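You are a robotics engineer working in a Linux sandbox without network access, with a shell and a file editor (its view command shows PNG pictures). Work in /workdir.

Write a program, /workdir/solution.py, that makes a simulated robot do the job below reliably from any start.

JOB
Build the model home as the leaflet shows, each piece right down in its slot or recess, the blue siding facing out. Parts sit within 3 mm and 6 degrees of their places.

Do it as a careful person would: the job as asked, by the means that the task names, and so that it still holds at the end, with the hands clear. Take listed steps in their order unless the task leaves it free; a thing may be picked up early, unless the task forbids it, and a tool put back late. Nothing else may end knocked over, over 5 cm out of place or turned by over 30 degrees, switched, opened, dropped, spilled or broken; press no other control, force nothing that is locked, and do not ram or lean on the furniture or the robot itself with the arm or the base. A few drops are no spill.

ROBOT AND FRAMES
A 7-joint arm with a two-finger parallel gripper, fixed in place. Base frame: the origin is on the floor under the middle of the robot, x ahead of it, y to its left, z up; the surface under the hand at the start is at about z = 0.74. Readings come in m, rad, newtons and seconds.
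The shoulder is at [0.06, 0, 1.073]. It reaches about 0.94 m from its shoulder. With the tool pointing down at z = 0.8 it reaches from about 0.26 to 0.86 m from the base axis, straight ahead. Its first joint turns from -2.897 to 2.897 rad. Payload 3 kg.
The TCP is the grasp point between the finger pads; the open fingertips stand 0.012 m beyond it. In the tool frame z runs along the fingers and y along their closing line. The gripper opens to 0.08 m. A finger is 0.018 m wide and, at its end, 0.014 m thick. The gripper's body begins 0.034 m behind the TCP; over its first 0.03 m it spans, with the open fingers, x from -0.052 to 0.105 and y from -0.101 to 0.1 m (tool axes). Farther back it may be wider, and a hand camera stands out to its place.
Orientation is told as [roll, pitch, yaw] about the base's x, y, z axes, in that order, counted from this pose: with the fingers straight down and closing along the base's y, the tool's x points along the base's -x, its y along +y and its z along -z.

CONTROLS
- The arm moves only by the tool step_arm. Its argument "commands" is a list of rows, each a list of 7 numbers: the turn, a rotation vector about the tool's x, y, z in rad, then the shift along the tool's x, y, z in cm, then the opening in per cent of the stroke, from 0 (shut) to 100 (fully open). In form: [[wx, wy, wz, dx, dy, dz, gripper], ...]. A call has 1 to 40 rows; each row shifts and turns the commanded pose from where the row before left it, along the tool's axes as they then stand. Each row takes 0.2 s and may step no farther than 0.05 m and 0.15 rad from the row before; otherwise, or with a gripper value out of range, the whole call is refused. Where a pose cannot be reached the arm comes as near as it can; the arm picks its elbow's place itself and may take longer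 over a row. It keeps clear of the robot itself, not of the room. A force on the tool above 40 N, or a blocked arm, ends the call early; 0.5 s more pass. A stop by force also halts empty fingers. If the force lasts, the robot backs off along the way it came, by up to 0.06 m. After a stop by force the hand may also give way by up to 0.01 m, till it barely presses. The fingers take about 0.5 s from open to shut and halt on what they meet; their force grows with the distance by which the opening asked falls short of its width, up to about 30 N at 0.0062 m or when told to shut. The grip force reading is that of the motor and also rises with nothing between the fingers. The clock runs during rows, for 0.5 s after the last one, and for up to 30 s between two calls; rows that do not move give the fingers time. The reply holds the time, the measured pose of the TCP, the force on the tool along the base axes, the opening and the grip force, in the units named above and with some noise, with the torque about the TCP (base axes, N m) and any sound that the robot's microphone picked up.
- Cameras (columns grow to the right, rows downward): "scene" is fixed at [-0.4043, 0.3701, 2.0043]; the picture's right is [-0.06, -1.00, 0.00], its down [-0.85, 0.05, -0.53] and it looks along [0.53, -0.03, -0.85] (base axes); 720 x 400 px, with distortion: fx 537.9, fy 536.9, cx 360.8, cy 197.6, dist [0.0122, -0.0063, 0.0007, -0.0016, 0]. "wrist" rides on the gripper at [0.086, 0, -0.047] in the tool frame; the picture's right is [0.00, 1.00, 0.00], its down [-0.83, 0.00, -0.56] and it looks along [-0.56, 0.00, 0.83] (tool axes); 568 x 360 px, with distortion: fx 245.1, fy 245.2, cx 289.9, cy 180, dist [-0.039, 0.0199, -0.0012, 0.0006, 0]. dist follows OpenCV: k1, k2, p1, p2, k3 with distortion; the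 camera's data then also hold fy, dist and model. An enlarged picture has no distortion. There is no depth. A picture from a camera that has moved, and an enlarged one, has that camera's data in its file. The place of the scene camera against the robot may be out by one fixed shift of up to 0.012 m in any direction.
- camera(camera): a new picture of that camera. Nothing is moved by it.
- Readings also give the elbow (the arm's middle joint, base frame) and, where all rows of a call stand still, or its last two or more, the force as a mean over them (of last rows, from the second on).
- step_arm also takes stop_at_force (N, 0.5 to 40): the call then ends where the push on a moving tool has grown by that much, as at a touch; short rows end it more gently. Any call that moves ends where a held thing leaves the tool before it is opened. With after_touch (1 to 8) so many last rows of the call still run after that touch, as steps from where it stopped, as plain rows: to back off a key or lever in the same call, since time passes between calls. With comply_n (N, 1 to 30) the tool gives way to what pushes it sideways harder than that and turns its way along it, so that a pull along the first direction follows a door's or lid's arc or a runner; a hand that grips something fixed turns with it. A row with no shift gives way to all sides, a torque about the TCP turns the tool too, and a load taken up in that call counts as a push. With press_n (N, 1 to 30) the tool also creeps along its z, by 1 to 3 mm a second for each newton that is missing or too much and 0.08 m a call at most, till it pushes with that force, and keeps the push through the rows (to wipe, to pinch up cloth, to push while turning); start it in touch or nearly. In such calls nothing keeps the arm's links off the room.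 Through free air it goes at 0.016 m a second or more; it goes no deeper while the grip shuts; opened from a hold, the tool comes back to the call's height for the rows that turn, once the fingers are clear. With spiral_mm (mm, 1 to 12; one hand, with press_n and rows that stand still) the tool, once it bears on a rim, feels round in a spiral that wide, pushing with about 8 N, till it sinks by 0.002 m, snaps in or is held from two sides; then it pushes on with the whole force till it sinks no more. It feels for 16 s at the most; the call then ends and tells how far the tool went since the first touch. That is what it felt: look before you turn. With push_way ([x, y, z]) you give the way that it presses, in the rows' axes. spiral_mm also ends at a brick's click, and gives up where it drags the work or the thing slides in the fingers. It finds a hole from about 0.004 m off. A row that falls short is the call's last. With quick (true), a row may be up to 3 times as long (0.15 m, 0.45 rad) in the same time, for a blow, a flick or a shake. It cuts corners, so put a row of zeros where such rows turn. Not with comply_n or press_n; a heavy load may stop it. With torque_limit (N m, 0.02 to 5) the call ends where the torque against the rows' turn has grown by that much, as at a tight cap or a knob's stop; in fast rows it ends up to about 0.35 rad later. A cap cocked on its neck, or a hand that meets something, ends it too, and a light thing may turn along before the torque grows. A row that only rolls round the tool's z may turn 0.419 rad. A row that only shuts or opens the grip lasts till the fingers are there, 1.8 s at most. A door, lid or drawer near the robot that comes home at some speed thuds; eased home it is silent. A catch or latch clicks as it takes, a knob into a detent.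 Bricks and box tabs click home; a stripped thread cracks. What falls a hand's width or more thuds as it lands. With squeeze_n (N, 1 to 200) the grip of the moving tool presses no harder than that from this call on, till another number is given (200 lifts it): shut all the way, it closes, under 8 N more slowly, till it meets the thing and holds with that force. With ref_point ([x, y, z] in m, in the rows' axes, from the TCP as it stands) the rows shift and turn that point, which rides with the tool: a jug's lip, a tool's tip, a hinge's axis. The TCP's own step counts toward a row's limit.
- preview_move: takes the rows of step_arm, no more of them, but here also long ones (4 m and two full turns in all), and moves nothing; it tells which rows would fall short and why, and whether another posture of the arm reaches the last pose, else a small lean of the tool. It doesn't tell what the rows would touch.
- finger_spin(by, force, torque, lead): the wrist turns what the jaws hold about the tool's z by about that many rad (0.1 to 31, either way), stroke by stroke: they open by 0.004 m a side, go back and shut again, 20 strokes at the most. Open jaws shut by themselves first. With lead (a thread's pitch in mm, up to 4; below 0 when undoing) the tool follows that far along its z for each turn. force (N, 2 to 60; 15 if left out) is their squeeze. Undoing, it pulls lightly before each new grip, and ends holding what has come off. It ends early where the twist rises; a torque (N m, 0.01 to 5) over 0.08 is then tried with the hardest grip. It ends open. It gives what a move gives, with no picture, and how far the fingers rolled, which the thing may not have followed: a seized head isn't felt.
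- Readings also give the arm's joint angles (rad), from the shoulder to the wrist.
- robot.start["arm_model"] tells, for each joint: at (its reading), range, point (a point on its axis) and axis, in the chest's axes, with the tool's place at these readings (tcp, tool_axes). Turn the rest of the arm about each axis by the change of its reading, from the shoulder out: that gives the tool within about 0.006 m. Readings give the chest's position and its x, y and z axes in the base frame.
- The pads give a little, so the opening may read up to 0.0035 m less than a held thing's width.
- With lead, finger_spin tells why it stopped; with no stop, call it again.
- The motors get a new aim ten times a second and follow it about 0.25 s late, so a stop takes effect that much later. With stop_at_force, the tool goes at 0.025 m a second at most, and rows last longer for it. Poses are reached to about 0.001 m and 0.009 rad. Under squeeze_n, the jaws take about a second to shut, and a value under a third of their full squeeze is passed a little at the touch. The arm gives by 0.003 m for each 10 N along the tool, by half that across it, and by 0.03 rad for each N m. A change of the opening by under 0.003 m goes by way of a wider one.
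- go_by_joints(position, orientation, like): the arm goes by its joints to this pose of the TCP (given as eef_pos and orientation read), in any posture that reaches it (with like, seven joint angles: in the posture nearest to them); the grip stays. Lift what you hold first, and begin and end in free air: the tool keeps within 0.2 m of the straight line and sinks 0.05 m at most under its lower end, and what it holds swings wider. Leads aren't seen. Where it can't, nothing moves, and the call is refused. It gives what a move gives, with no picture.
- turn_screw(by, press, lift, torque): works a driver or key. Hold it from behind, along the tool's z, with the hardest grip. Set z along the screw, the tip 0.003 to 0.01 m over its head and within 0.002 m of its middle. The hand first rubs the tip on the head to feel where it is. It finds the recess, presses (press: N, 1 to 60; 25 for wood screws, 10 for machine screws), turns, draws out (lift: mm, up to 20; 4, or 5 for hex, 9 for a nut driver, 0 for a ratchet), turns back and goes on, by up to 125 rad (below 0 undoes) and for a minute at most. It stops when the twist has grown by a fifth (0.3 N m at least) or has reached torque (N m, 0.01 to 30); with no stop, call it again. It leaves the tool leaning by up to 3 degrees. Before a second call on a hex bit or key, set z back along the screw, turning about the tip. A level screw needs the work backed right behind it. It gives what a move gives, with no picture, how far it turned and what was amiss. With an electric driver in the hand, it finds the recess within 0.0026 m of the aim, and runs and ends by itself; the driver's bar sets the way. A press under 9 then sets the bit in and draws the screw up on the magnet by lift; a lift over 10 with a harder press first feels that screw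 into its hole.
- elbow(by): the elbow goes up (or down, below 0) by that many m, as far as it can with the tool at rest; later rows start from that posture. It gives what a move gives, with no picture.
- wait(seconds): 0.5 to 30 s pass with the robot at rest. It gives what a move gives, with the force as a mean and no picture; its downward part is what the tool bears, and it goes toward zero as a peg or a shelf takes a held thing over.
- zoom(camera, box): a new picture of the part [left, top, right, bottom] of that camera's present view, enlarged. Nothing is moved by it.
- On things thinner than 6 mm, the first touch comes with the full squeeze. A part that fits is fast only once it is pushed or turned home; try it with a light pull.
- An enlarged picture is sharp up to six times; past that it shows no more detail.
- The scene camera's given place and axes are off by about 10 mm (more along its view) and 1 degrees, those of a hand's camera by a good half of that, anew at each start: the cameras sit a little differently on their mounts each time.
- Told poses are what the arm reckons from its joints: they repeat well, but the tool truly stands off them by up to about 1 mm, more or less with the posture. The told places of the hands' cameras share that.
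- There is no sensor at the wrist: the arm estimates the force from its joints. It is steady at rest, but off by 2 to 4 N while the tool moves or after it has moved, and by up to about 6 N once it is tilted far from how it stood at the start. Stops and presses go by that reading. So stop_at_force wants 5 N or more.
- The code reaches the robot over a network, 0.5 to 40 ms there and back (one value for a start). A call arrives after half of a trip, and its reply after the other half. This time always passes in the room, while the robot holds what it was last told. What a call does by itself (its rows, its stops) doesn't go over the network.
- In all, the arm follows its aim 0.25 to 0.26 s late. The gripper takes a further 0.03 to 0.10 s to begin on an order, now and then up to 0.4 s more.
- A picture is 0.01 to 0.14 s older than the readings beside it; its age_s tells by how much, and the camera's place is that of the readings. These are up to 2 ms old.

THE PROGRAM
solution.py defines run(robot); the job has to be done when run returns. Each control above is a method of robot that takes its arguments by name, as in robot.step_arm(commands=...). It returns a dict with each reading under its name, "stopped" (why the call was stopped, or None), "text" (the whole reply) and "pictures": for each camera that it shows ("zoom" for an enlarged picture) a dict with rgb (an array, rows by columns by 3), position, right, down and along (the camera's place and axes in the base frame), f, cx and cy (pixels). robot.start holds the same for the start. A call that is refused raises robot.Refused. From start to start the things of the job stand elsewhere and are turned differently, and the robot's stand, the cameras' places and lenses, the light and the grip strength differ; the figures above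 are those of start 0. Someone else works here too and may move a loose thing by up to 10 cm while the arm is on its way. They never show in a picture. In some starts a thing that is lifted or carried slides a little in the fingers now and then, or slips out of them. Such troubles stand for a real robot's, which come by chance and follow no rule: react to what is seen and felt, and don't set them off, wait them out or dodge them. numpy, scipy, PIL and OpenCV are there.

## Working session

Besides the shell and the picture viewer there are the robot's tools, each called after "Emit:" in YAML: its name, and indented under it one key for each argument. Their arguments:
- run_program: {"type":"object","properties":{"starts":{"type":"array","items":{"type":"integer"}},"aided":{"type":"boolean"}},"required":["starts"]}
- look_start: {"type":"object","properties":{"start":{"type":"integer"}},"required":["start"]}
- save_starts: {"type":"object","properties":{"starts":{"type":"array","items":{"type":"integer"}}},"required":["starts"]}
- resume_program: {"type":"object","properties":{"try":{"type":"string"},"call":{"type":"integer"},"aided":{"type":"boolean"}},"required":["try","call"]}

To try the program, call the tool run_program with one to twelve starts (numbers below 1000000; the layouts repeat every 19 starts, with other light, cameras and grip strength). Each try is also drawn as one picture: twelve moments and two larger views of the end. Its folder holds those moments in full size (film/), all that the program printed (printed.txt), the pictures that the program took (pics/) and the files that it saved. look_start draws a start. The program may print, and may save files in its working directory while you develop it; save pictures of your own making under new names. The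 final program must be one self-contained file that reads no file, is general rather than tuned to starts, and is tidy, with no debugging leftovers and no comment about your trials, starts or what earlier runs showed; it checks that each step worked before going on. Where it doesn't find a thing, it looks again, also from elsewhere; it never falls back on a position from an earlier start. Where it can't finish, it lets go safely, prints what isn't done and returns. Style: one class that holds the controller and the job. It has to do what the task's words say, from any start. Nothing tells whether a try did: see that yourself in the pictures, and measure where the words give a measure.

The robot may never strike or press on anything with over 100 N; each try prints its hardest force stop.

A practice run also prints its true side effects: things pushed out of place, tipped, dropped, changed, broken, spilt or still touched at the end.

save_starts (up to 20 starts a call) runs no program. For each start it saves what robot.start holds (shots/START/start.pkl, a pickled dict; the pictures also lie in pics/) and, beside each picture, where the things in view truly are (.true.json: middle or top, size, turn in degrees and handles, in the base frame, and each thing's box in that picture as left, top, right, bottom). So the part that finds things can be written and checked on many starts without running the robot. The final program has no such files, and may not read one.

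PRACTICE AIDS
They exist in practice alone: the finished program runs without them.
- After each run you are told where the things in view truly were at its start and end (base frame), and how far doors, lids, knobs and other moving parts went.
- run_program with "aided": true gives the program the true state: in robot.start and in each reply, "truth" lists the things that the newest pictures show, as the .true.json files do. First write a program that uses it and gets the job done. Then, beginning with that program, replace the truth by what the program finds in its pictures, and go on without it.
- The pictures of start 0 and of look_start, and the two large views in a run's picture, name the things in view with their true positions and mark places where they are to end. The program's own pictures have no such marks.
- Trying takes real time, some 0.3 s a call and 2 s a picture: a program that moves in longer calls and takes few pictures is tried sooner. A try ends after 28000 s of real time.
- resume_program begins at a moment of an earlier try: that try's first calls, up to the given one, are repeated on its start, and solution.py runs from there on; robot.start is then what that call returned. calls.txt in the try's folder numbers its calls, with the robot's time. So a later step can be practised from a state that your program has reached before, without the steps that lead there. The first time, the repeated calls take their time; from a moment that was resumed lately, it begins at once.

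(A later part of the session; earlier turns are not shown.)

```bash
cd /workdir; cat dev/src/10_geometry.py dev/src/20_kit.py
```

```text
"""Builds the model home with a seven-joint arm and its wrist camera.

Every piece is described as a few convex solids. The same solids are matched against the pictures,
hide what lies behind them and keep the hand clear. Lengths are in mm, angles in rad, and a pose
is a 4 x 4 matrix in the robot's base frame.
"""
import functools
import itertools
from types import SimpleNamespace as Record

import cv2
import numpy as np
from scipy.ndimage import gaussian_filter1d
from scipy.optimize import least_squares
from scipy.spatial.transform import Rotation

TABLE = 740.0
SHOULDER = np.array([60.0, 0.0, 1073.0])
UP = np.array([0.0, 0.0, 1.0])


# ---------------------------------------------------------------- poses

def twist(shift=(0, 0, 0), turn=(0, 0, 0)):
    """The pose with this origin, turned by this rotation vector."""
    pose = np.eye(4)
    pose[:3, :3] = cv2.Rodrigues(np.array(turn, float))[0]
    pose[:3, 3] = shift
    return pose


def at(x=0.0, y=0.0, z=0.0, yaw=0.0):
    return twist((x, y, z), (0, 0, yaw))


def inverse(pose):
    result = np.eye(4)
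    result[:3, :3] = pose[:3, :3].T
    result[:3, 3] = -pose[:3, 3] @ pose[:3, :3]
    return result


def apply(pose, points):
    return np.asarray(points, float) @ pose[:3, :3].T + pose[:3, 3]


def turn_of(pose):
    return Rotation.from_matrix(pose[:3, :3]).as_rotvec()


def nudged(pose, frame, step):
    """The pose after a shift and a turn (six numbers) along and about the axes of a frame."""
    return frame @ twist(step[:3], step[3:]) @ inverse(frame) @ pose


def unit(vectors):
    return vectors / (np.linalg.norm(vectors, axis=-1, keepdims=True) + 1e-12)


def wrap(angle):
    return (angle + np.pi) % (2 * np.pi) - np.pi


def heading(point):
    return np.arctan2(point[1] - SHOULDER[1], point[0] - SHOULDER[0])


def polar(radius, angle, z):
    return np.array([SHOULDER[0] + radius * np.cos(angle), radius * np.sin(angle), z])


def hand_pose(point, yaw, tilt=0.0):
    """Fingers down, the camera looking along the yaw; a positive tilt raises its view."""
    return at(*point, yaw) @ twist(turn=(0, np.pi - tilt, 0))


def lattice(reach, step, axes=2):
    """Evenly spaced shifts around zero, within the reach along the first few axes."""
    ticks = step * np.arange(-round(reach / step), round(reach / step) + 1)
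    return np.array(list(itertools.product(*[ticks] * axes, *[[0.0]] * (3 - axes))))


# ---------------------------------------------------------------- solids and shapes

def loft(first, second, colour):
    """The convex solid between two rings of corners."""
    first, second = np.array(first, float), np.array(second, float)
    count = len(first)
    middle = (first.mean(0) + second.mean(0)) / 2
    faces, edges = [first, second], []
    for i in range(count):
        j = (i + 1) % count
        faces.append(np.array([first[i], first[j], second[j], second[i]]))
        edges += [(first[i], first[j], 0, 2 + i), (second[i], second[j], 1, 2 + i),
                  (first[j], second[j], 2 + i, 2 + j)]
    normals = unit(np.array([np.cross(f[1] - f[0], f[2] - f[0]) for f in faces]))
    normals *= np.sign([n @ (f[0] - middle) for n, f in zip(normals, faces)])[:, None]
    planes = np.array([[*n, -n @ f[0]] for n, f in zip(normals, faces)])
    return Record(faces=faces, edges=edges, planes=planes, colour=colour)


def oblong(x0, x1, y0, y1, z):
    return [(x0, y0, z), (x1, y0, z), (x1, y1, z), (x0, y1, z)]


def box(x0, x1, y0, y1, z0, z1, colour=None):
    return loft(oblong(x0, x1, y0, y1, z0), oblong(x0, x1, y0, y1, z1), colour)


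def cone(r0, z0, r1, z1, colour=None):
    ring = [(np.cos(a), np.sin(a)) for a in np.arange(16) * np.pi / 8]
    return loft([(r0 * c, r0 * s, z0) for c, s in ring], [(r1 * c, r1 * s, z1) for c, s in ring], colour)


def patch(x, y, length, width, z, colour):
    """A flat mark on a level face, such as the mouth of a slot."""
    return box(x - length / 2, x + length / 2, y - width / 2, y + width / 2, z, z + 0.02, colour)


def gaps(planes, points):
    """For each point and solid, how far the point lies outside it (below zero: inside)."""
    return (planes[..., :3] @ points.T + planes[..., 3:]).max(1).T


def spread(count):
    return ((np.arange(count) + 0.5) / count)[:, None]


def face_points(face, step):
    if len(face) != 4:
        return (face + face.mean(0)) / 2
    a, b, c, d = face
    u, v = (spread(max(1, round(np.linalg.norm(corner - a) / step))) for corner in (b, d))
    return ((a + (b - a) * u)[None] * (1 - v[:, None]) + (d + (c - d) * u)[None] * v[:, None]).reshape(-1, 3)


def shape(solids, step):
    """Joins solids and samples what can be seen of them: points on edges and on faces."""
    most = max(len(s.planes) for s in solids)
    planes = np.array([np.resize(s.planes, (most, 4)) for s in solids])
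    colours = np.array([list(COLOURS).index(s.colour) if s.colour else -1 for s in solids])

    def inside(points):
        gap = gaps(planes, points)
        return np.where(gap.min(1) < 0, gap.argmin(1), -1)

    edges, skin = [], []
    for solid, colour in zip(solids, colours):
        for start, end, i, j in solid.edges:
            points = start + (end - start) * spread(max(1, round(np.linalg.norm(end - start) / step)))
            way, a, b = unit(end - start), solid.planes[i, :3], solid.planes[j, :3]
            keep, kind = np.zeros(len(points), bool), np.zeros(len(points))
            for one, other in ((a, b), (b, a)):
                inward = unit((one @ other) * one - other)
                bare = inside(points + 0.3 * inward + 0.1 * one) < 0
                level, above = (inside(points - 0.3 * inward + lift * one) for lift in (-0.1, 0.1))
                beside = np.where(above >= 0, above, level)
                differs = (beside >= 0) & (colours[beside] != colour)
                keep |= bare & (differs | (above >= 0) | (level < 0))
                kind = np.maximum(kind, bare * np.where(differs, 2, beside >= 0))
            edges += [[*p, *way, *a, *b, k, colour] for p, k in zip(points[keep], kind[keep])]
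        for face, plane in zip(solid.faces, solid.planes):
            points = face_points(face, 1.6 * step)
            skin += [[*p, *plane[:3], colour] for p in points[inside(points + 0.01 * plane[:3]) < 0]]
    edges, skin = np.array(edges), np.array(skin)
    edges = edges[np.sort(np.unique(np.round(edges[:, :3] + 0.07), axis=0, return_index=True)[1])]
    corners = np.concatenate([face for s in solids for face in s.faces[:2]])
    low, high = corners.min(0), corners.max(0)
    return Record(
        solids=solids, planes=planes, corners=corners, low=low, high=high, middle=(low + high) / 2,
        radius=np.linalg.norm(high - low) / 2, hull=np.concatenate([corners, edges[:, :3], skin[:, :3]]),
        edge=edges[:, :3], way=edges[:, 3:6], sides=edges[:, 6:12].reshape(-1, 2, 3),
        joint=edges[:, 12] == 1, border=edges[:, 12] == 2, edge_colour=edges[:, 13].astype(int),
        skin=skin[:, :3], normal=skin[:, 3:6], skin_colour=skin[:, 6].astype(int))


def thinned(body, most):
    """The same shape with fewer points on it."""
    result = Record(**vars(body))
    for names in (('edge', 'way', 'sides', 'joint', 'border', 'edge_colour'), ('skin', 'normal', 'skin_colour')):
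        stride = len(getattr(body, names[0])) // most + 1
        for name in names:
            setattr(result, name, getattr(body, name)[::stride])
    return result


def moved(solids, pose):
    return [loft(apply(pose, s.faces[0]), apply(pose, s.faces[1]), s.colour) for s in solids]


def hidden(body, pose, eye, points):
    """Which points the body hides from the eye."""
    back = inverse(pose)
    origin = apply(back, eye)
    rays = apply(back, points) - origin
    length = np.linalg.norm(rays, axis=1)
    toward = body.middle - origin
    along = np.clip(rays @ toward / length ** 2, 0, 1)
    result = np.linalg.norm(rays * along[:, None] - toward, axis=1) < body.radius
    if result.any():
        slope = body.planes[..., :3] @ rays[result].T + 1e-9
        crossing = -(body.planes[..., :3] @ origin + body.planes[..., 3])[..., None] / slope
        enter = np.where(slope < 0, crossing, 0).max(1)
        leave = np.where(slope > 0, crossing, np.inf).min(1)
        result[result] = ((enter < leave) & (enter < 1 - 0.25 / length[result])).any(0)
    return result


def clearance(points, obstacles, limit=60.0):
    """How near the points come to any of the (shape, pose) pairs, up to a limit."""
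    least = limit
    for body, pose in obstacles:
        local = apply(inverse(pose), points)
        local = local[((local > body.low - least) & (local < body.high + least)).all(1)]
        if len(local):
            least = min(least, gaps(body.planes, local).min())
    return least


# ---------------------------------------------------------------- the kit and the hand

# Log red / green, log blue / green and log brightness, all against the table, then their spreads.
COLOURS = dict(
    white=(0.055, -0.05, 0.22, 0.045, 0.045, 0.17), grey=(0.01, 0.01, -0.06, 0.05, 0.05, 0.3),
    cream=(0.1, -0.13, 0.0, 0.06, 0.08, 0.5), water=(-0.21, 0.1, -0.05, 0.08, 0.07, 0.35),
    slate=(-0.04, 0.08, -0.35, 0.035, 0.035, 0.22), blue=(-0.18, 0.13, -0.3, 0.09, 0.07, 0.45),
    teal=(-0.72, 0.05, -0.4, 0.16, 0.07, 0.45), green=(-0.38, -0.53, -0.6, 0.13, 0.11, 0.45),
    orange=(0.57, -0.49, -0.45, 0.11, 0.1, 0.45), wood=(0.3, -0.31, -0.4, 0.065, 0.075, 0.45),
    floor=(0.17, -0.23, -0.05, 0.045, 0.055, 0.25), beech=(0.2, -0.2, -0.47, 0.07, 0.08, 0.3),
    brown=(0.17, -0.15, -0.8, 0.08, 0.11, 0.45), clay=(0.46, -0.16, -0.9, 0.13, 0.08, 0.35),
    worktop=(0.13, -0.12, -0.55, 0.08, 0.1, 0.45), dark=(0.14, -0.13, -1.3, 0.12, 0.13, 0.55))

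FLOOR, LAWN = 28.0, 15.6
QUARTER = np.pi / 2


def wall(length, tab, outside):
    """A wall on its tab; the face toward -y has the given colour."""
    halves = ((-3, 0, outside), (0, 3, 'cream')) if outside != 'cream' else ((-3, 3, 'cream'),)
    return shape([box(-length / 2, length / 2, y0, y1, 10, 66, colour) for y0, y1, colour in halves]
                 + [box(-tab / 2, tab / 2, -3, 3, 0, 10)], 5 if length > 200 else 4)


SHAPES = {
    'sofa': shape([box(-23, 23, -10, 10, 0, 13.6, 'orange'), box(-23, 23, 4.1, 10, 13.6, 23.7, 'orange'),
                   box(-23, -18.3, -10, 4.1, 13.6, 18.8, 'orange'), box(18.3, 23, -10, 4.1, 13.6, 18.8, 'orange')], 2.5),
    'kitchen counter': shape([box(-33, 33, -8.2, 8.2, 0, 21.2, 'white'), box(-33, 33, -8.2, 8.2, 21.2, 24.1, 'worktop'),
                              box(-33, 33, 5.7, 8.2, 24.1, 32, 'worktop'), box(-9.2, 9.2, -8.2, 3.6, 24.1, 24.3, 'white')], 3),
    'bed': shape([box(-16, 16, -23, 23, 0, 16.3, 'teal'), box(-16, 16, 20, 23, 16.3, 26.3, 'brown'),
                  box(2.5, 13.5, 11.2, 18.8, 16.3, 19.2, 'white'), box(-13.5, -2.5, 11.2, 18.8, 16.3, 19.2, 'white')], 2.5),
    'bathtub': shape([box(-10, -6.9, -19, 19, 0, 19.4, 'white'), box(6.9, 10, -19, 19, 0, 19.4, 'white'),
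                      box(-6.9, 6.9, -19, -15.9, 0, 19.4, 'white'), box(-6.9, 6.9, 15.9, 19, 0, 19.4, 'white'),
                      box(-6.9, 6.9, -15.9, 15.9, 0, 11, 'water')], 2.2),
    'porch': shape([box(-32, 32, -14, 14, 0, 18.3, 'wood'), box(29, 32, -14, 14, 18.3, 36.1, 'white'),
                    box(-32, -29, -14, 14, 18.3, 36.1, 'white')], 3),
    'steps': shape([box(-14, 14, -8, 8, 0, 10.8, 'wood'), box(-14, 14, 0, 8, 10.8, 15.9, 'wood')], 2),
    'tree': shape([cone(10, 0, 10, 20, 'clay'), cone(3.5, 20, 10.7, 29.7, 'green'),
                   cone(10.7, 29.7, 8.1, 43.6, 'green'), cone(8.1, 43.6, 2, 58.2, 'green')], 2.5),
    'roof': shape([loft(*[[(x, -68, 6), (x, 68, 6), (x, 68, 9), (x, 0, 34), (x, -68, 9)] for x in (-69, 69)], 'slate'),
                   box(-50, 50, -6, 6, 31, 45, 'slate'), box(-58, 58, -53, 53, 0, 6)], 5),
    'partition': wall(107, 60, 'cream'),
    'end wall': wall(107, 80, 'blue'),
    'window wall': wall(280, 220, 'blue'),
    'door wall': wall(280, 240, 'blue'),
}

PLOT = shape(
    [box(-158.2, 158.2, -95.4, 95.4, 0, LAWN, 'green'), box(-145, 145, -40, 90, LAWN, FLOOR, 'floor')]
    + [patch(*mouth, FLOOR, 'dark') for mouth in (
        (0, 82, 220.4, 6.3), (0, -32, 240.4, 6.3), (-137, 25, 6.3, 80.4), (137, 25, 6.3, 80.4),
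        (13, 25, 6.3, 60.4), (75, 25, 6.3, 60.4))]
    + [patch(*mouth, FLOOR, 'grey') for mouth in (
        (-90, 66, 67, 17), (-22, 61, 47, 21), (44, 53, 21, 39), (106, 51, 33, 47))]
    + [patch(*mouth, LAWN, 'brown') for mouth in (
        (-45, -56.5, 65, 29), (-45, -82, 29, 17), (-125, -72, 21, 21), (75, -72, 21, 21))], 5)

RACK = shape([box(-145, 145, -85, 85, 0, 17, 'beech')], 8)
IN_RACK = [('door wall', at(0, -63, 6.5)), ('window wall', at(0, -21, 6.5)),
           ('partition', at(-75.3, 21, 6.5)), ('partition', at(75.3, 21, 6.5)),
           ('end wall', at(-75.3, 63, 6.5)), ('end wall', at(75.3, 63, 6.5))]
FULL_RACK = shape(RACK.solids + [s for name, pose in IN_RACK for s in moved(SHAPES[name].solids, pose)], 8)

# The leaflet's order: each piece with its place on the plot, and the way to keep it off its neighbours.
BUILD = [
    ('sofa', at(-22, 61, FLOOR - 4), (0, 0)), ('kitchen counter', at(-90, 66, FLOOR - 4), (0, 0)),
    ('bed', at(106, 51, FLOOR - 4), (0, 0)), ('bathtub', at(44, 53, FLOOR - 4), (0, 0)),
    ('partition', at(13, 25, FLOOR - 10, QUARTER), (0, 0)), ('partition', at(75, 25, FLOOR - 10, QUARTER), (0, 0)),
    ('window wall', at(0, 82, FLOOR - 10, np.pi), (0, 4)),
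    ('end wall', at(-137, 25, FLOOR - 10, -QUARTER), (0, -4)), ('end wall', at(137, 25, FLOOR - 10, QUARTER), (0, -4)),
    ('door wall', at(0, -32, FLOOR - 10), (0, -4)),
    ('roof', at(75, 25, FLOOR + 50), (0, 0)),
    ('porch', at(-45, -56.5, LAWN - 6), (0, 0)), ('steps', at(-45, -82, LAWN - 6), (0, 0)),
    ('tree', at(-125, -72, LAWN - 6), (0, 0)), ('tree', at(75, -72, LAWN - 6), (0, 0))]

# How many like turns about the vertical a piece has, and how deep it goes into its place.
LIKE_TURNS = {'bathtub': 2, 'porch': 2, 'roof': 2, 'partition': 2, 'tree': 12}
DEPTHS = {'sofa': 4, 'kitchen counter': 4, 'bed': 4, 'bathtub': 4, 'partition': 10, 'window wall': 10,
          'end wall': 10, 'door wall': 10, 'roof': 6, 'porch': 6, 'steps': 6, 'tree': 6}

# Ways to hold a piece: the hand's yaw on it, the width there, the fingertips' height, shifts along the pads.
WALL_HOLDS = [(0, 6, 46, (0, -12, 12, -16, 16))]
HOLDS = {
    'sofa': [(0, 20, 7, (0,)), (QUARTER, 46, 7, (0,))], 'kitchen counter': [(0, 16.4, 10, (0,)), (QUARTER, 66, 10, (0,))],
    'bed': [(QUARTER, 32, 7, (0,)), (0, 46, 7, (0,))], 'bathtub': [(QUARTER, 20, 7, (0,)), (0, 38, 7, (0,))],
    'partition': WALL_HOLDS, 'window wall': WALL_HOLDS, 'end wall': WALL_HOLDS, 'door wall': WALL_HOLDS,
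    'roof': [(0, 12, 35, (0, -15, 15))], 'porch': [(QUARTER, 64, tip, (0, -4)) for tip in (12, 20)] + [(0, 28, 6, (0,))],
    'steps': [(QUARTER, 28, 7.5, (0, -2, -4)), (0, 16, 3.5, (0,))],
    'tree': [(QUARTER + turn, 21.4, tip, (0,)) for turn in (0, -0.4, 0.4) for tip in (16, 23)]}

WALLS = {name for name, _ in IN_RACK}

TABLE_TOP = (shape([box(-2000, 2000, -2000, 2000, -200, 0)], 2000), at(z=TABLE))
LEAFLET_WIDTH, LEAFLET_HEIGHT, LEAFLET_LEAN = 420, 265, 0.57

# In the tool frame: the palm, the motor box, the camera and the stalk that carries it.
PALM = shape([loft(oblong(-19, 19, -101, 101, -34), oblong(-32, 32, -101, 101, -100), None),
              box(-53, -19, -17, 17, -85, -37), box(68, 106, -17, 17, -75, -34), box(19, 68, -17, 17, -85, -50),
              cone(46, -100, 46, -150)], 5)
PALM_ALONE = shape(PALM.solids[:2], 50)


@functools.lru_cache(maxsize=None)
def fingers(opening, margin=0):
    """Both fingers at an opening in whole mm, grown by a margin on all sides but the inner one."""
    solids = []
    for side in (-1, 1):
        tip, root = (oblong(-half - margin, half + margin, side * opening / 2, side * (opening / 2 + thick + margin), z)
                     for half, thick, z in ((9, 14, 12 + margin), (11, 27, -34)))
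        solids.append(loft(tip, root, None))
    return shape(solids, 3)


@functools.lru_cache(maxsize=None)
def holds(name):
    """The tool poses on a piece at which the fingers can hold it, each with its width and how much it is shunned."""
    result = []
    tilts = (0, 0.17, -0.17, 0.35, -0.35, 0.5, -0.5, 0.65, -0.65, 0.78, -0.78)
    for (yaw, width, tip, shifts), side, tilt in itertools.product(HOLDS[name], (0, np.pi), tilts):
        for shift in shifts:
            height = tip + 5 * np.cos(tilt) + 9 * abs(np.sin(tilt))
            pose = at(yaw=yaw) @ hand_pose((shift, 0, height), side, tilt) @ at(z=-7)
            if clearance(apply(pose, PALM.hull), [(SHAPES[name], np.eye(4))], 4) >= 4:
                result.append(Record(pose=pose, width=width, cost=9 * abs(tilt) + 0.08 * abs(shift) + 0.03 * width))
    return result
```

```bash
cd /workdir; cat dev/src/30_vision.py dev/src/40_arm.py
```

```text
# ---------------------------------------------------------------- matching shapes to pictures

BINS = 8
CHART_REACH, CHART_CELL = 1100, 5


def log_colours(rgb):
    """Log red / green, log blue / green and log brightness of each pixel."""
    r, g, b = np.moveaxis(np.log(np.float32(rgb) + 10), -1, 0)
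    return np.stack([r - g, b - g, (r + g + b) / 3], -1)


def table_tones(views):
    """The log colours of the pale, nearly grey pixels, which are mostly table."""
    tones = np.concatenate([log_colours(view.rgb[::6, ::6]).reshape(-1, 3) for view in views])
    return tones[(tones[:, 2] > 4.7) & (abs(tones[:, 0] + 0.08) < 0.17) & (abs(tones[:, 1] - 0.06) < 0.14)]


def exposure(view):
    """The table's log colour in this view; its brightness is held below where white burns out."""
    tones = table_tones([view])
    brightness = np.median(tones[:, 2]) if len(tones) > 1000 else view.white[2]
    return np.float32([*view.white[:2], min(brightness, 5.36)])


def project(view, points):
    local = apply(inverse(view.camera), points)
    return view.centre + view.focal * local[..., :2] / np.maximum(local[..., 2:], 1)


def in_frame(view, pixels, margin=4):
    return ((pixels > margin) & (pixels < np.array(view.rgb.shape[1::-1]) - 1 - margin)).all(-1)


def scale(view, point):
    """Pixels to the mm at a point."""
    return view.focal / max(apply(inverse(view.camera), point)[2], 20)


def evidence(view, level):
    """Maps of edges in each direction and of each colour, halved in size with each level."""
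    if level not in view.maps:
        if level:
            finer = evidence(view, level - 1)
            maps = [cv2.pyrDown(cv2.dilate(m, np.ones((3, 3))) if i < BINS else m) for i, m in enumerate(finer)]
        else:
            smooth = cv2.GaussianBlur(view.image, (0, 0), 1.0)
            dx, dy = (cv2.Sobel(smooth, cv2.CV_32F, *order, scale=1 / 8) for order in ((1, 0), (0, 1)))
            across = [np.linalg.norm(dx * float(np.cos(a)) + dy * float(np.sin(a)), axis=2)
                      for a in np.arange(BINS) * np.pi / BINS]
            edges = [np.maximum(across[i] - across[i - BINS // 2] - 0.008, 0) for i in range(BINS)]
            tone = log_colours(cv2.GaussianBlur(view.rgb, (0, 0), 0.8)) - exposure(view)
            colours = [1 / (1 + (((tone - np.float32(c[:3])) / np.float32(c[3:])) ** 2).sum(2) / 4) ** 2
                       for c in COLOURS.values()]
            maps = [255 * m for m in [e / (e + 0.03) for e in edges] + colours]
        view.maps[level] = np.array(maps).astype(np.uint8)
    return view.maps[level]


def in_sight(view, points, screens):
    seen = in_frame(view, project(view, points))
    for body, pose in view.screens + screens:
        seen[seen] = ~hidden(body, pose, view.camera[:3, 3], points[seen])
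    return seen


def visible_edges(body, pose, view, screens):
    """The edge points that the view shows, with their pixels, outward normals and weights."""
    facing = np.einsum('nsk,nk->ns', body.sides, apply(inverse(pose), view.camera[:3, 3]) - body.edge) > 0
    outline = (facing.sum(1) == 1) & ~body.joint & ~body.border
    sharp = (body.sides[:, 0] * body.sides[:, 1]).sum(1) < 0.8
    index = np.flatnonzero(facing.any(1) & (outline | body.border | (sharp & (body.edge_colour >= 0))))
    index = index[in_sight(view, apply(pose, body.edge[index]), [(body, pose)] + screens)]
    points = apply(pose, body.edge[index])
    pixels = project(view, points)
    tangent = unit(project(view, points + 0.1 * body.way[index] @ pose[:3, :3].T) - pixels)
    normals = tangent[:, ::-1] * (-1, 1)
    outward = project(view, points + 0.1 * body.sides[index].sum(1) @ pose[:3, :3].T) - pixels
    normals *= np.where((normals * outward).sum(1) < 0, -1, 1)[:, None]
    return Record(points=points, pixels=pixels, normals=normals, outline=outline[index], colour=body.edge_colour[index],
                  weights=np.where(outline[index] | body.border[index], 1.0, 0.4))


def probes(body, pose, view, screens, margin):
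    """Where the view should show what: rows of a point, a map of evidence and a weight."""
    eye = view.camera[:3, 3]
    edges = visible_edges(body, pose, view, screens)
    bins = np.round(np.arctan2(edges.normals[:, 1], edges.normals[:, 0]) * BINS / np.pi) % BINS
    skin, normals = apply(pose, body.skin), body.normal @ pose[:3, :3].T
    weights = (unit(eye - skin) * normals).sum(1) * (0.6 + 0.4 * normals[:, 2])
    shown = (weights > 0.05) & (body.skin_colour >= 0)
    shown[shown] = in_sight(view, skin[shown], [(body, pose)] + screens)
    rim = edges.outline & (edges.colour >= 0)
    around = edges.points[rim] + margin * edges.normals[rim] @ view.camera[:3, :2].T
    free = ~hidden(body, pose, eye, eye + 2 * (around - eye))
    return [np.c_[edges.points, bins, edges.weights],
            np.c_[skin[shown], BINS + body.skin_colour[shown], weights[shown]],
            np.c_[around[free], BINS + edges.colour[rim][free], np.ones(free.sum())]]


def rate(body, pose, views, screens, shifts, blur):
    """How well the body matches the views at each shift of the pose, about 0 to 1.

    Edges and colours should be where the body has them, and its colours should end at its outline.
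    """
    sums, weights = np.zeros((3, len(shifts))), np.zeros(3)
    for view in views:
        level = int(np.clip(np.round(np.log2(blur * scale(view, apply(pose, body.middle)))), 0, 4))
        maps = evidence(view, level)
        back = inverse(view.camera)
        offsets = np.float32(shifts @ back[:3, :3].T)[:, None]
        for kind, rows in enumerate(probes(body, pose, view, screens, 1.5 + blur)):
            x, y, z = (np.float32(apply(back, rows[:, :3]))[:, k] + offsets[..., k] for k in range(3))
            zoom = float(view.focal / 2 ** level) / z
            u, v = (np.clip(c * zoom + float(mid / 2 ** level + 0.5), 0, size - 1).astype(np.int32)
                    for c, mid, size in zip((x, y), view.centre, maps.shape[:0:-1]))
            found = maps.ravel()[(rows[:, 3].astype(np.int32) * maps.shape[1] + v) * maps.shape[2] + u]
            sums[kind] += found @ np.float32(rows[:, 4] / 255)
            weights[kind] += rows[:, 4].sum()
    enough = 0.12 * np.array([len(body.edge), 0.5 * len(body.skin), 0.4 * len(body.edge)])
    return np.array([0.8, 0.4, -0.3]) @ (sums / np.maximum(weights, enough)[:, None])


def climb(body, pose, views, screens, blur, finest, frame=None, axes=2):
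    """Improves a pose by ever finer shifts along a frame's first few axes and turns about its z."""
    body = thinned(body, 600)
    while True:
        middle = at(*apply(pose, body.middle))
        if frame is not None:
            middle[:3, :3] = frame[:3, :3]
        shifts = lattice(2 * blur, blur / 1.5, axes) @ middle[:3, :3].T
        trials = [nudged(pose, middle, (0, 0, 0, 0, 0, k * blur / body.radius)) for k in (0, -1, 1, -2, 2)]
        scores = np.array([rate(body, trial, views, screens, shifts, blur) for trial in trials])
        best, shift = np.unravel_index(scores.argmax(), scores.shape)
        pose = at(*shifts[shift]) @ trials[best]
        if blur <= finest:
            return scores.max(), pose
        blur = max(blur / 2, finest)


def clearest(body, pose, views, count):
    """The few views that show the body nearest to their middle; those that show it whole if there are any."""
    middle, corners = apply(pose, body.middle), apply(pose, body.corners)
    seeing = [view for view in views if in_sight(view, middle[None], [])[0]]
    whole = [view for view in seeing if in_frame(view, project(view, corners), 0).all()]
    return sorted(whole or seeing, key=lambda view: abs(project(view, middle) / view.rgb.shape[1::-1] - 0.5).max())[:count]


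def promise(body, spots, views):
    """For each spot, how much the edges and colours around it suggest the body, however it is turned."""
    colours, counts = np.unique(body.skin_colour[(body.normal[:, 2] > 0.5) & (body.skin_colour >= 0)], return_counts=True)
    result = np.zeros(len(spots))
    for view in views:
        pixels = project(view, spots + body.middle[2] * UP)
        seen = in_frame(view, pixels)
        if seen.any():
            maps = np.float32(evidence(view, 2)) / 255
            blur = 0.1 * body.radius * scale(view, spots[seen].mean(0))
            u, v = (pixels[seen] / 4).astype(int).T
            edges, *tints = (cv2.GaussianBlur(m, (0, 0), blur)[v, u] for m in [maps[:BINS].mean(0), *maps[BINS + colours]])
            tint = np.exp(np.average(np.log(np.array(tints) + 0.1), axis=0, weights=np.sqrt(counts)))
            pale = np.uint8(log_colours(view.rgb[::4, ::4])[..., 2] > view.white[2] - 0.6)
            table = cv2.morphologyEx(pale, cv2.MORPH_CLOSE, np.ones((int(7 * blur) | 1,) * 2))[v, u]
            result[seen] = np.maximum(result[seen], np.minimum(edges, 0.45) * tint * (0.2 + table))
    return result


def chart_table(views):
    """Two charts on a grid: where the table top is, and how far each cell is from anything not bare table."""
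    grid = lattice(CHART_REACH, CHART_CELL) + TABLE * UP
    bare, nearest = np.zeros(len(grid), np.uint8), np.ones(len(grid))
    for view in views:
        pixels = project(view, grid)
        off_middle = abs(pixels / view.rgb.shape[1::-1] - 0.5).max(1)
        better = in_sight(view, grid, []) & (off_middle < nearest)
        u, v = pixels[better].astype(int).T
        tone = log_colours(cv2.blur(view.rgb, (3, 3))[v, u]) - exposure(view)
        bare[better], nearest[better] = (abs(tone[:, :2]).max(1) < 0.1) & (tone[:, 2] > -0.6), off_middle[better]
    bare = cv2.morphologyEx(bare.reshape(round(len(grid) ** 0.5), -1), cv2.MORPH_OPEN, np.ones((3, 3)))
    outline = max(cv2.findContours(bare, cv2.RETR_EXTERNAL, cv2.CHAIN_APPROX_SIMPLE)[0], key=cv2.contourArea)
    top = cv2.fillConvexPoly(np.zeros_like(bare), cv2.convexHull(outline), 1)
    return top > 0, CHART_CELL * cv2.distanceTransform(bare * top, cv2.DIST_L2, 5)


def charted(chart, points):
    cells = np.round((points[:, :2] + CHART_REACH) / CHART_CELL).astype(int)
    return chart[tuple(np.clip(cells, 0, len(chart) - 1).T)]


def search(body, poses, views, screens, spots):
    """Tries the poses (given about the origin) at the most promising spots; the best matches first."""
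    blur = grain(body)
    spots = spots[np.argsort(-promise(body, spots, views))[:int(50000 / blur ** 2)]]
    blocks = np.round(spots / 100) @ (1, 1000, 0)
    sketch, hits = thinned(body, 250), []
    for block in np.unique(blocks):
        group = spots[blocks == block]
        centre = group.mean(0)
        near = clearest(body, at(*centre), views, 2 if body.radius > 120 else 1)
        for pose in poses if near else ():
            scores = rate(sketch, at(*centre) @ pose, near, screens, group - centre, blur)
            hits.append((scores.max(), at(*group[scores.argmax()]) @ pose))
    found = []
    for _, pose in sorted(hits, key=lambda hit: -hit[0]):
        corners = apply(pose, body.corners)
        if len(found) < 16 and all(abs(corners - apply(other, body.corners)).max() > 5 * blur for other in found):
            found.append(pose)
    matches = []
    for pose in found:
        near = clearest(body, pose, views, 2)
        tries = [climb(body, pose, [view], screens, blur, 1.0) for view in near]
        if tries:
            shown = max(in_frame(view, project(view, apply(pose, body.corners)), 0).mean() for view in near)
            score, pose = max(tries, key=lambda match: match[0])
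            matches.append((score * (0.6 + 0.4 * shown), pose))
    return sorted(matches, key=lambda match: -match[0])


def grain(body):
    """The coarsest detail at which the body can still be told."""
    return float(np.clip(body.radius / 10, 2.5, 9))


def turns(body, span=2 * np.pi):
    """Turns about the vertical, closely enough spaced for a search."""
    count = max(1, round(span * max(3.5, body.radius / 15)))
    return [at(yaw=span * k / count) for k in range(count)]


def edge_offsets(view, pixels, normals, reach):
    """The way along each normal to the likeliest edge in the picture, and that edge's strength."""
    ticks = np.arange(-reach - 3, reach + 3.01, 0.5)
    profile = 0
    for side in (-2, -1, 0, 1, 2):
        spots = np.float32((pixels + side * normals[:, ::-1] * (1, -1))[:, None] + ticks[:, None] * normals[:, None])
        profile += cv2.remap(view.image, spots[..., 0], spots[..., 1], cv2.INTER_LINEAR,
                             borderMode=cv2.BORDER_REPLICATE) / 5
    slope = 2 * np.linalg.norm(gaussian_filter1d(profile, 1.6, axis=1, order=1), axis=2)
    peaks = (slope >= np.roll(slope, 1, 1)) & (slope > np.roll(slope, -1, 1)) & (abs(ticks) <= reach)
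    merit = peaks * np.sqrt(slope) * np.exp(-0.5 * (ticks / (0.6 * reach)) ** 2)
    best, rows = np.clip(merit.argmax(1), 1, len(ticks) - 2), np.arange(len(slope))
    before, top, after = (slope[rows, best + k] for k in (-1, 0, 1))
    between = np.clip(0.5 * (before - after) / np.minimum(before - 2 * top + after, -1e-9), -1, 1)
    return ticks[best] + 0.5 * between, top * (merit.max(1) > 0)


def edge_terms(body, pose, view, screens, reach):
    """Measures the body's edges: for each, the direction in space that it pins down and its miss in mm."""
    edges = visible_edges(body, pose, view, screens)
    if not len(edges.points):
        return np.zeros((0, 3)), np.zeros((0, 3)), np.zeros(0), np.zeros(0)
    depth = apply(inverse(view.camera), edges.points)[:, 2]
    offsets, strength = edge_offsets(view, edges.pixels, edges.normals, max(2.5, reach * view.focal / np.median(depth)))
    slant = -((edges.pixels - view.centre) * edges.normals).sum(1) / view.focal
    pins = np.c_[edges.normals, slant] @ view.camera[:3, :3].T
    return edges.points, pins, offsets * depth / view.focal, edges.weights * strength ** 2 / (strength ** 2 + 0.02 ** 2)


def levers(frame, points, pins):
    """How far each edge moves along its pin for a shift and a turn in the frame."""
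    return np.c_[pins @ frame[:3, :3], np.cross(points - frame[:3, 3], pins) @ frame[:3, :3]]


def robust_step(slopes, misses, weights, reach, play, done):
    """One least-squares step that discounts stray edges and stays near the starting guess."""
    prior = 1 / np.square(play)
    step = np.zeros(len(play))
    for _ in range(4):
        trust = weights / (1 + ((misses - slopes @ step) / (0.3 * reach)) ** 2) ** 2
        trust *= min(1, 60 / (weights.sum() + 1e-9)) / 0.3 ** 2
        step = np.linalg.solve(slopes.T * trust @ slopes + np.diag(prior), slopes.T * trust @ misses - prior * done)
    return step


def fit(body, pose, views, screens, play, axes=None, reaches=(2.5, 1.8, 1.2, 0.9, 0.9)):
    """Lays the body's edges on those of the pictures; play is the doubt in each shift and turn."""
    frame = at(*apply(pose, body.middle))
    if axes is not None:
        frame[:3, :3] = axes[:3, :3]
    done = np.zeros(6)
    for reach in reaches:
        now = nudged(pose, frame, done)
        points, pins, misses, weights = map(np.concatenate, zip(*(edge_terms(body, now, v, screens, reach) for v in views)))
        done += robust_step(levers(frame, points, pins), misses, weights, reach, play, done)
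    return nudged(pose, frame, done)


def support(body, pose, views, screens, within=0.7):
    """The share of the body's visible edges that the pictures show within so many mm."""
    met = count = 0
    for view in views:
        misses, weights = edge_terms(body, pose, view, screens, 2 * within)[2:]
        met += weights[abs(misses) < within].sum()
        count += visible_edges(body, pose, view, screens).weights.sum()
    return met / max(count, 0.05 * len(body.edge))


def calibrate(views, plot):
    """The wrist camera's offset from its told place, and the plot's pose, that explain all the views."""
    marks = []
    for view in views:
        pose = climb(PLOT, plot, [view], [], 10, 1, axes=3)[1]
        pose = fit(PLOT, pose, [view], [], (5, 5, 5, 0.02, 0.02, 0.02), reaches=(1.8, 1.5, 1.2, 0.9, 0.9))
        if support(PLOT, pose, [view], []) > 0.7:
            points = visible_edges(PLOT, pose, view, []).points[::8]
            marks.append((view, apply(inverse(pose), points), project(view, points)))
    play = np.array([10, 10, 20, 0.015, 0.015, 0.015, 30, 30, 0.01, 0.001, 0.001, 0.1])

    def unpack(x):
        step = x * play
        return twist(step[:3], step[3:6]), nudged(plot, at(*plot[:3, 3]), step[6:])

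    def misses(x):
        mount, pose = unpack(x)
        result = [x]
        for view, points, pixels in marks:
            view.camera = view.told @ mount
            result.append((project(view, apply(pose, points)) - pixels).ravel() * 8 / np.sqrt(len(points)))
        return np.concatenate(result)

    return (*unpack(least_squares(misses, np.zeros(12), loss='soft_l1').x), len(marks))


def triangulate(first, second):
    """Points in space for the features that two views share."""
    sift = cv2.SIFT_create(contrastThreshold=0.02)
    rays, marks = [], []
    for view in (first, second):
        keys, descriptors = sift.detectAndCompute(cv2.cvtColor(view.rgb, cv2.COLOR_RGB2GRAY), None)
        if len(keys) < 10:
            return np.zeros((0, 3))
        pixels = (np.array([key.pt for key in keys]) - view.centre) / view.focal
        rays.append(unit(np.c_[pixels, np.ones(len(keys))] @ view.camera[:3, :3].T))
        marks.append(descriptors)
    pairs = np.array([(best.queryIdx, best.trainIdx) for best, other in cv2.BFMatcher().knnMatch(*marks, k=2)
                      if best.distance < 0.8 * other.distance], int).reshape(-1, 2)
    a, b = rays[0][pairs[:, 0]], rays[1][pairs[:, 1]]
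    base, across = second.camera[:3, 3] - first.camera[:3, 3], np.cross(a, b)
    distance = (np.cross(base, b) * across).sum(1) / ((across ** 2).sum(1) + 1e-12)
    meet = (abs(unit(across) @ base) < 3) & (distance > 150)
    return first.camera[:3, 3] + a[meet] * distance[meet, None]


def leaning_board(points, facing):
    """The leaflet's stand as an obstacle, from points on its sheet; None if there are too few."""
    points = points[(points[:, 2] > TABLE + 20) & (points[:, 2] < TABLE + LEAFLET_HEIGHT)]
    best = None
    for yaw in facing - QUARTER + np.arange(-0.9, 0.9, 0.01):
        x, y, z = apply(inverse(at(z=TABLE, yaw=yaw)), points).T
        foot = y - LEAFLET_LEAN * z
        near = abs(foot[:, None] - foot) < 4
        if len(near) and (best is None or near.sum(1).max() > len(best[1])):
            on_sheet = near[near.sum(1).argmax()]
            best = yaw, x[on_sheet], foot[on_sheet].mean()
    if best is None or len(best[1]) < 25:
        return None
    yaw, across, foot = best
    left, right = np.percentile(across, (2, 98))
    spare = max(LEAFLET_WIDTH - (right - left), 15)
    back = LEAFLET_LEAN * LEAFLET_HEIGHT
    outline = ((0, 0), (back, LEAFLET_HEIGHT), (back + 30, LEAFLET_HEIGHT), (back + 60, 0))
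    ends = [[(x, y, z) for y, z in outline] for x in (left - spare, right + spare)]
    return shape([loft(*ends, None)], 100), at(z=TABLE, yaw=yaw) @ at(0, foot)


# ---------------------------------------------------------------- the arm's kinematics

def arm_from(start):
    """The arm as its joints' axes, points and ranges at one set of readings."""
    model = start['arm_model']
    chest = twist(1000 * np.array(start['chest position']))
    tool = twist(1000 * np.array(model['tcp']))
    tool[:3, :3] = Rotation.from_matrix(np.array(model['tool_axes']).T).as_matrix()
    return Record(at=np.array(model['at']), range=np.array(model['range']), axes=unit(np.array(model['axis'])),
                  points=apply(chest, 1000 * np.array(model['point'])), tool=chest @ tool)


def forward(arm, joints):
    """The tool's pose, and a point on each joint's axis with that axis."""
    pose, points, axes = np.eye(4), [], []
    for point, axis, angle in zip(arm.points, arm.axes, joints - arm.at):
        points.append(apply(pose, point))
        axes.append(pose[:3, :3] @ axis)
        turn = twist(turn=axis * angle)
        turn[:3, 3] = point - turn[:3, :3] @ point
        pose = pose @ turn
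    return pose @ arm.tool, np.array(points), np.array(axes)


def settle(arm, tool, joints):
    """Joint angles for a tool pose, found from given ones with the third joint kept; None if there are none."""
    joints = np.array(joints, float)
    for _ in range(20):
        pose, points, axes = forward(arm, joints)
        miss = np.r_[(tool - pose)[:3, 3] / 400, turn_of(tool @ inverse(pose))]
        if abs(miss).max() < 2e-4:
            low = arm.range[6].mean() - np.pi
            joints[6] = (joints[6] - low) % (2 * np.pi) + low
            margin = np.minimum(joints - arm.range[:, 0], arm.range[:, 1] - joints)
            return joints if margin.min() > 0.08 and joints[3] > 0.62 and abs(joints[4]) < 2 else None
        slopes = np.c_[np.cross(axes, pose[:3, 3] - points) / 400, axes]
        slopes[2] = 0
        step = slopes @ np.linalg.solve(slopes.T @ slopes + 1e-4 * np.eye(6), miss)
        joints += step / max(1, 2 * abs(step).max())
    return None


def posture(arm, tool):
    """A posture for a tool pose with the elbow up, or swung aside as little as will do; None if there is none."""
    if np.linalg.norm(apply(tool, (0, 0, -207)) - SHOULDER) > 810:
        return None
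    angle = heading(tool[:3, 3])
    roll = angle - np.arctan2(-tool[0, 1], tool[1, 1])
    for swing in (0, 0.4, -0.4, 0.8, -0.8):
        joints = settle(arm, tool, [angle - 0.7 * swing, 0.3, swing, 1.9, 0, 1.0, roll])
        if joints is not None:
            return joints
    return None


def link_points(arm, joints):
    """Points along the middle of the forearm and wrist."""
    tool, points, _ = forward(arm, joints)
    ends = [points[3], points[4], apply(tool, (0, 0, -210)), apply(tool, (0, 0, -170))]
    return np.concatenate([a + (b - a) * np.linspace(0, 1, 6)[:, None] for a, b in zip(ends, ends[1:])])
```

```bash
cd /workdir; sed -n 1,300p dev/src/50_builder.py
```

```text
# ---------------------------------------------------------------- the controller and the job

LINK_RADIUS = 62.0
ROOMY = 9.0
ON_TABLE = (4, 4, 0.6, 0.004, 0.004, 0.1)


class Setback(Exception):
    """A step did not work out; the piece has to be found and tried anew."""


class Builder:
    """Moves the arm, keeps track of where everything is and builds the home."""

    def __init__(self, robot):
        self.robot = robot
        self.arm = arm_from(robot.start)
        self.read(robot.start)
        self.aim, self.opening = self.tool, 80.0
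        self.wrist = robot.start['pictures']['wrist']
        self.told_mount = inverse(self.tool) @ self.told_pose(self.wrist)
        self.mount, self.bias = np.eye(4), np.zeros(3)
        self.white = np.float32([-0.06, 0.06, 5.28])
        self.plot = self.rack = self.leaflet = self.table_top = self.table_room = None
        self.held = self.grip = None
        self.pieces = [Record(step=step, name=name, body=SHAPES[name], home=home, aside=aside, pose=None, guesses=[],
                              refused=[], placed=False) for step, (name, home, aside) in enumerate(BUILD)]

    # ------------------------------------------------------------ moving

    def read(self, reply):
        self.tool = twist(1000 * np.array(reply['eef_pos']))
        self.tool[:3, :3] = Rotation.from_euler('xyz', reply['orientation']).as_matrix() * (-1, 1, -1)
        self.joints = np.array(reply['joint angles'])
        self.width = 1000 * reply['width']
        self.force = np.array(reply['force'])
        self.stopped = reply['stopped']

    def rows(self, commands, **options):
        """Runs rows of a turn and a shift in mm, with the present opening."""
        commands = [[*map(float, row[:3]), *(float(mm) / 10 for mm in row[3:]), self.opening / 0.8] for row in commands]
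        self.read(self.robot.step_arm(commands=commands, **options))

    def glide(self, goal, pace=25.0, **options):
        """Moves the tool straight to a pose, so many mm a row. True if nothing stopped it."""
        way, turn = (goal - self.aim)[:3, 3], turn_of(inverse(self.aim) @ goal)
        count = int(np.clip(np.ceil(max(np.linalg.norm(way) / pace, np.linalg.norm(turn) / 0.1)), 1, 39))
        commands = [[*turn / count, *way / count @ (self.aim @ twist(turn=turn * k / count))[:3, :3]] for k in range(count)]
        self.rows(commands + [[0] * 6], **options)
        self.aim = self.tool if self.stopped else goal
        return not self.stopped

    def reach(self, goal, pace=25.0, **options):
        """Glides through free air and takes out any miss."""
        for _ in range(3):
            if not self.glide(goal, pace, **options):
                return False
            if np.linalg.norm((goal - self.tool)[:3, 3]) < 1.0 and np.linalg.norm(turn_of(inverse(goal) @ self.tool)) < 0.012:
                return True
            self.aim = self.tool
        return np.linalg.norm((goal - self.tool)[:3, 3]) < 3.0

    def set_fingers(self, opening):
        self.opening = float(np.clip(opening, 0, 80))
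        self.rows([[0] * 6] * 2)

    def hop(self, joints):
        """Goes to a posture by the joints, or else straight to its tool pose."""
        goal = forward(self.arm, joints)[0]
        angles = Rotation.from_matrix(goal[:3, :3] * (-1, 1, -1)).as_euler('xyz')
        try:
            self.read(self.robot.go_by_joints(position=(goal[:3, 3] / 1000).tolist(), orientation=angles.tolist(),
                                              like=joints.tolist()))
            self.aim = self.tool if self.stopped else goal
            return not self.stopped
        except self.robot.Refused:
            return self.reach(goal)

    def obstacles(self, without=None, ahead=False):
        """Everything known to stand on the table, as (shape, pose) pairs; ahead: at that piece's turn."""
        things = [(PLOT, self.plot), (RACK, self.rack), self.leaflet or (None, None)]
        things += [(piece.body, self.plot @ piece.home if piece.placed or (ahead and piece.step < without.step) else piece.pose)
                   for piece in self.pieces if piece is not without and piece is not self.held]
        return [thing for thing in things if thing[1] is not None]

    def room(self, joints, obstacles):
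        """How much room the hand, what it holds and the forearm have in a posture."""
        tool = forward(self.arm, joints)[0]
        points = [PALM.hull[::3], fingers(round(max(self.opening, self.width))).hull[::6]]
        if self.held:
            points.append(apply(self.grip, self.held.body.hull[::2]))
        return min(clearance(apply(tool, np.concatenate(points)), obstacles),
                   clearance(link_points(self.arm, joints), obstacles, 60 + LINK_RADIUS) - LINK_RADIUS)

    def travel(self, goal):
        """Brings the tool to a pose: up as far as need be, across by the joints, and down."""
        obstacles = self.obstacles() + [TABLE_TOP]
        final = posture(self.arm, goal)
        if final is None:
            raise Setback('a pose is out of reach')
        lowest, routes = min(self.aim[2, 3], goal[2, 3]), []
        for level in lowest + np.array([0, 15, 30, 50, 70, 95, 120, 150, 190, 240, 300, 380]):
            start, end = (at(z=max(level - pose[2, 3], 0)) @ pose for pose in (self.aim, goal))
            first, last = settle(self.arm, start, self.joints), settle(self.arm, end, final)
            if last is not None:
                first = self.joints if first is None else first
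                count = int(abs(last - first).max() / 0.05) + 2
                room = min(self.room(joints, obstacles) for joints in np.linspace(first, last, count))
                routes.append((room, start, first, last))
                if room > 22:
                    break
        room, start, first, last = max(routes, key=lambda route: route[0])
        if room < 6:
            raise Setback('there is no free way for the arm')
        hops = int(np.ceil((abs(last - first) / (0.6, 0.5, 1, 0.7, 1, 1, 2.2)).max() + 1e-6))
        arrived = start[2, 3] - self.aim[2, 3] < 1 or self.glide(start)
        for joints in np.linspace(first, last, hops + 1)[1:]:
            arrived = arrived and self.hop(joints)
        if not (arrived and (np.allclose(self.aim[:3, 3], goal[:3, 3], atol=0.5) or self.reach(goal))):
            raise Setback(f'the arm was stopped on its way ({self.stopped})')

    # ------------------------------------------------------------ looking

    @staticmethod
    def told_pose(picture):
        pose = twist(1000 * np.array(picture['position']))
        pose[:3, :3] = Rotation.from_matrix(np.array([picture[k] for k in ('right', 'down', 'along')]).T).as_matrix()
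        return pose

    def place_camera(self, view):
        """Gives a view its camera's and tool's pose as they are best known."""
        view.told = at(*-self.bias) @ view.reported
        view.camera, view.tool = view.told @ self.mount, view.told @ inverse(self.told_mount)
        view.screens = [(fingers(round(view.width), 3), view.tool), (PALM_ALONE, view.tool)]
        view.white = self.white
        return view

    def photograph(self, box):
        picture = self.robot.zoom(camera='wrist', box=[float(side) for side in box])['pictures']['zoom']
        rgb = np.ascontiguousarray(picture['rgb'][..., :3])
        return self.place_camera(Record(
            rgb=rgb, image=np.log(np.float32(rgb) + 25), focal=picture['f'], maps={}, width=self.width,
            centre=np.array([picture['cx'], picture['cy']]), reported=self.told_pose(picture), reading=self.tool))

    def look(self, points, margin=10.0):
        """A picture enlarged on some points, with so many mm around them."""
        lens = Record(camera=self.tool @ self.told_mount @ self.mount, focal=self.wrist['f'],
                      centre=np.array([self.wrist['cx'], self.wrist['cy']]))
        size = np.array(self.wrist['rgb'].shape[1::-1], float)
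        pixels, spare = project(lens, points), margin * scale(lens, points.mean(0))
        low, high = np.clip(pixels.min(0) - spare, 0, size), np.clip(pixels.max(0) + spare, 0, size)
        half = size / 2 * np.clip(((high - low) / size).max(), 0.2, 1)
        middle = np.clip((low + high) / 2, half, size - half)
        return self.photograph([*(middle - half), *(middle + half)])

    def vantage(self, point, distance, yaw, tilt=0.0, slant=0.42):
        """The tool pose that puts the camera so far from a point, which it sees this far off the fingers' line."""
        pose = hand_pose((0, 0, 0), yaw, tilt)
        eye = (self.told_mount @ self.mount)[:3, 3]
        return at(*(point - apply(pose, eye + distance * np.array([-np.sin(slant), 0, np.cos(slant)])))) @ pose

    def go_and_face(self, point, distance, yaws, tilts=(0.0, 0.2, -0.2, 0.4, 0.6), slant=0.42):
        """Goes to the first free vantage on a point among some yaws; returns that yaw, or None."""
        obstacles = self.obstacles() + [TABLE_TOP]
        for farther, yaw, tilt in itertools.product((0, 70, 150), yaws, tilts):
            goal = self.vantage(point, distance + farther, yaw, tilt, slant)
            joints = posture(self.arm, goal)
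            if joints is not None and self.room(joints, obstacles) > 30:
                self.travel(goal)
                return yaw
        return None

    def survey(self, offset=0.0):
        """Pictures of all the table within reach, from high up."""
        self.set_fingers(80)
        angles = np.radians([-40, -10, 20, 50, 80]) + offset
        if heading(self.tool[:3, 3]) > angles.mean():
            angles = angles[::-1]
        views = []
        self.reach(at(z=max(0, TABLE + 400 - self.aim[2, 3])) @ self.aim)
        for angle in angles:
            self.travel(hand_pose(polar(430, angle, TABLE + 460), angle, -0.2))
            views += [self.photograph((142, top, 426, top + 180)) for top in (0, 140)]
        return views

    def free_spots(self, body, middle, reach, without=None):
        """Spots on the table around a point, within the arm's reach and beside the other things."""
        spots = np.array([*middle[:2], TABLE]) + lattice(reach, 1.5 * grain(body))
        spots = spots[charted(self.table_top, spots) & (np.linalg.norm((spots - SHOULDER)[:, :2], axis=1) < 980)]
        for other, pose in self.obstacles(without):
            local = apply(inverse(pose), spots)[:, :2]
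            spots = spots[~((local > other.low[:2] - 5) & (local < other.high[:2] + 5)).all(1)]
        return spots

    def search_table(self, body, views, piece=None, middle=(400, 100), reach=900):
        """The places where the views may show a body standing on the table, with their scores."""
        span = 2 * np.pi / LIKE_TURNS.get(piece and piece.name, 1)
        return search(body, turns(body, span), views, [], self.free_spots(body, middle, reach, piece))

    def find_plot(self, views):
        """Finds the plot, and on it learns how the camera really sits on the hand."""
        for score, guess in self.search_table(PLOT, views)[:2]:
            middle, close = apply(guess, (0, 0, FLOOR)), []
            angle = heading(middle)
            self.note('guess', None, guess, clearest(PLOT, guess, views, 1), round(score, 2))
            pairs = self.find_leaflet(angle)
            for turn, tilt, slant, aside in ((-1.5, 0, 0.45, 0), (0, -0.15, 0.7, -70), (0, 0.5, 0.4, 0),
                                             (0, -0.15, 0.7, 70), (1.5, 0, 0.45, 0)):
                point = middle + aside * np.array([-np.sin(angle), np.cos(angle), 0])
                if self.go_and_face(point, 290, [angle + k * turn for k in (1, 0.7, 0.4)], [tilt], slant) is not None:
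                    close.append(self.look(middle + lattice(110, 110), 0))
            self.learn_told_mount(views + close)
            mount, plot, used = calibrate([self.place_camera(v) for v in close + clearest(PLOT, guess, views, 2)], guess)
            self.note('calibrate', None, plot, close, used)
            if used >= 4:
                self.mount, self.plot = mount, plot
                self.leaflet = leaning_board(triangulate(*map(self.place_camera, pairs)), angle) or self.leaflet
                return True
        return False

    def learn_told_mount(self, views):
        """Relates the camera's told poses, which are the finer ones, to the tool's readings."""
        slopes = np.concatenate([np.c_[view.reading[:3, :3], np.eye(3)] for view in views])
        offsets = np.concatenate([(view.reported - view.reading)[:3, 3] for view in views])
        shift, self.bias = np.linalg.lstsq(slopes, offsets, rcond=None)[0].reshape(2, 3)
        turn = Rotation.from_matrix([(inverse(view.reading) @ view.reported)[:3, :3] for view in views]).mean()
        self.told_mount = twist(shift, turn.as_rotvec())

    def find_leaflet(self, angle):
        """Measures the leaflet's stand, the one tall thing near the plot, from a pair of pictures."""
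        self.leaflet = None
        for tilt, radius in ((0.45, 480), (0.3, 580)):
            pair = []
            for side in (-45, 45):
                self.travel(hand_pose(polar(radius, angle + side / radius, TABLE + 430), angle, tilt))
                pair.append(self.photograph((85, 20, 483, 272)))
            self.leaflet = leaning_board(triangulate(*pair), angle)
            if self.leaflet:
                break
        return pair

    def find_pieces(self, views):
        """Gives the rack and every piece its likeliest places in the survey."""
        self.rack = self.search_table(FULL_RACK, views)[0][1]
        waiting = list(self.pieces)
        for name, pose in IN_RACK:
            piece = next(piece for piece in waiting if piece.name == name)
            piece.pose = self.rack @ pose
            waiting = [other for other in waiting if other is not piece]
        for name in ('roof', 'bed', 'tree', 'porch', 'sofa', 'steps', 'bathtub', 'kitchen counter'):
            for piece in (piece for piece in waiting if piece.name == name):
                self.guess(piece, views)

    def guess(self, piece, views):
        matches = self.search_table(piece.body, views, piece)
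        piece.guesses = []
        for _, pose in matches:
            if all(np.linalg.norm((pose - other)[:3, 3]) > 25 for other in piece.guesses):
                piece.guesses.append(pose)
        piece.pose = piece.guesses.pop(0) if piece.guesses else None

    def examine(self, piece):
        """Looks at a piece from two sides and corrects its pose. False if it isn't there."""
        body, views = piece.body, []
        middle = apply(piece.pose, body.middle)
        yaws = np.arctan2(piece.pose[1, 0], piece.pose[0, 0]) + QUARTER * np.arange(4)
        yaws = sorted(yaws, key=lambda yaw: abs(wrap(yaw - heading(middle))))
        for _ in range(2):
            yaw = self.go_and_face(middle, 190 + 0.6 * body.radius, yaws)
            if yaw is not None:
                views.append(self.look(apply(piece.pose, body.corners), 16))
                yaws = [other for other in yaws if abs(np.sin(other - yaw)) > 0.5] + [yaw + 0.5, yaw - 0.5]
        if not views:
            return False
        screens, matches = self.obstacles(piece), []
        for flip in (0, np.pi) if piece.name not in LIKE_TURNS else (0,):
            pose = climb(body, piece.pose @ at(yaw=flip), views, screens, 3, 0.7)[1]
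            pose = fit(body, pose, views, screens, ON_TABLE, reaches=(1.5, 1.2, 0.9, 0.9))
            score = rate(body, pose, views, screens, np.zeros((1, 3)), 0.7)[0]
            matches.append((score, min(support(body, pose, [view], screens, 0.9) for view in views), pose))
        score, share, pose = max(matches, key=lambda match: match[0] + match[1])
        self.note('examine', piece, pose, views, ' '.join('%.2f/%.2f' % m[:2] for m in matches))
        if score < 0.45 or share < 0.6:
            return False
        piece.pose = pose
        return True

    def note(self, *what):
        pass

    def locate(self, piece):
        """Makes sure of where a piece is: at its place, near it, at its other likely places, or anywhere."""
        body = piece.body
        if piece.pose is not None:
            if self.examine(piece):
                return
            middle = apply(piece.pose, body.middle)
            if self.go_and_face(middle, 380, [heading(middle)]) is not None:
                view = self.look(middle + lattice(110 + body.radius, 110 + body.radius), 0)
                matches = self.search_table(body, [view], piece, middle, 130)
```

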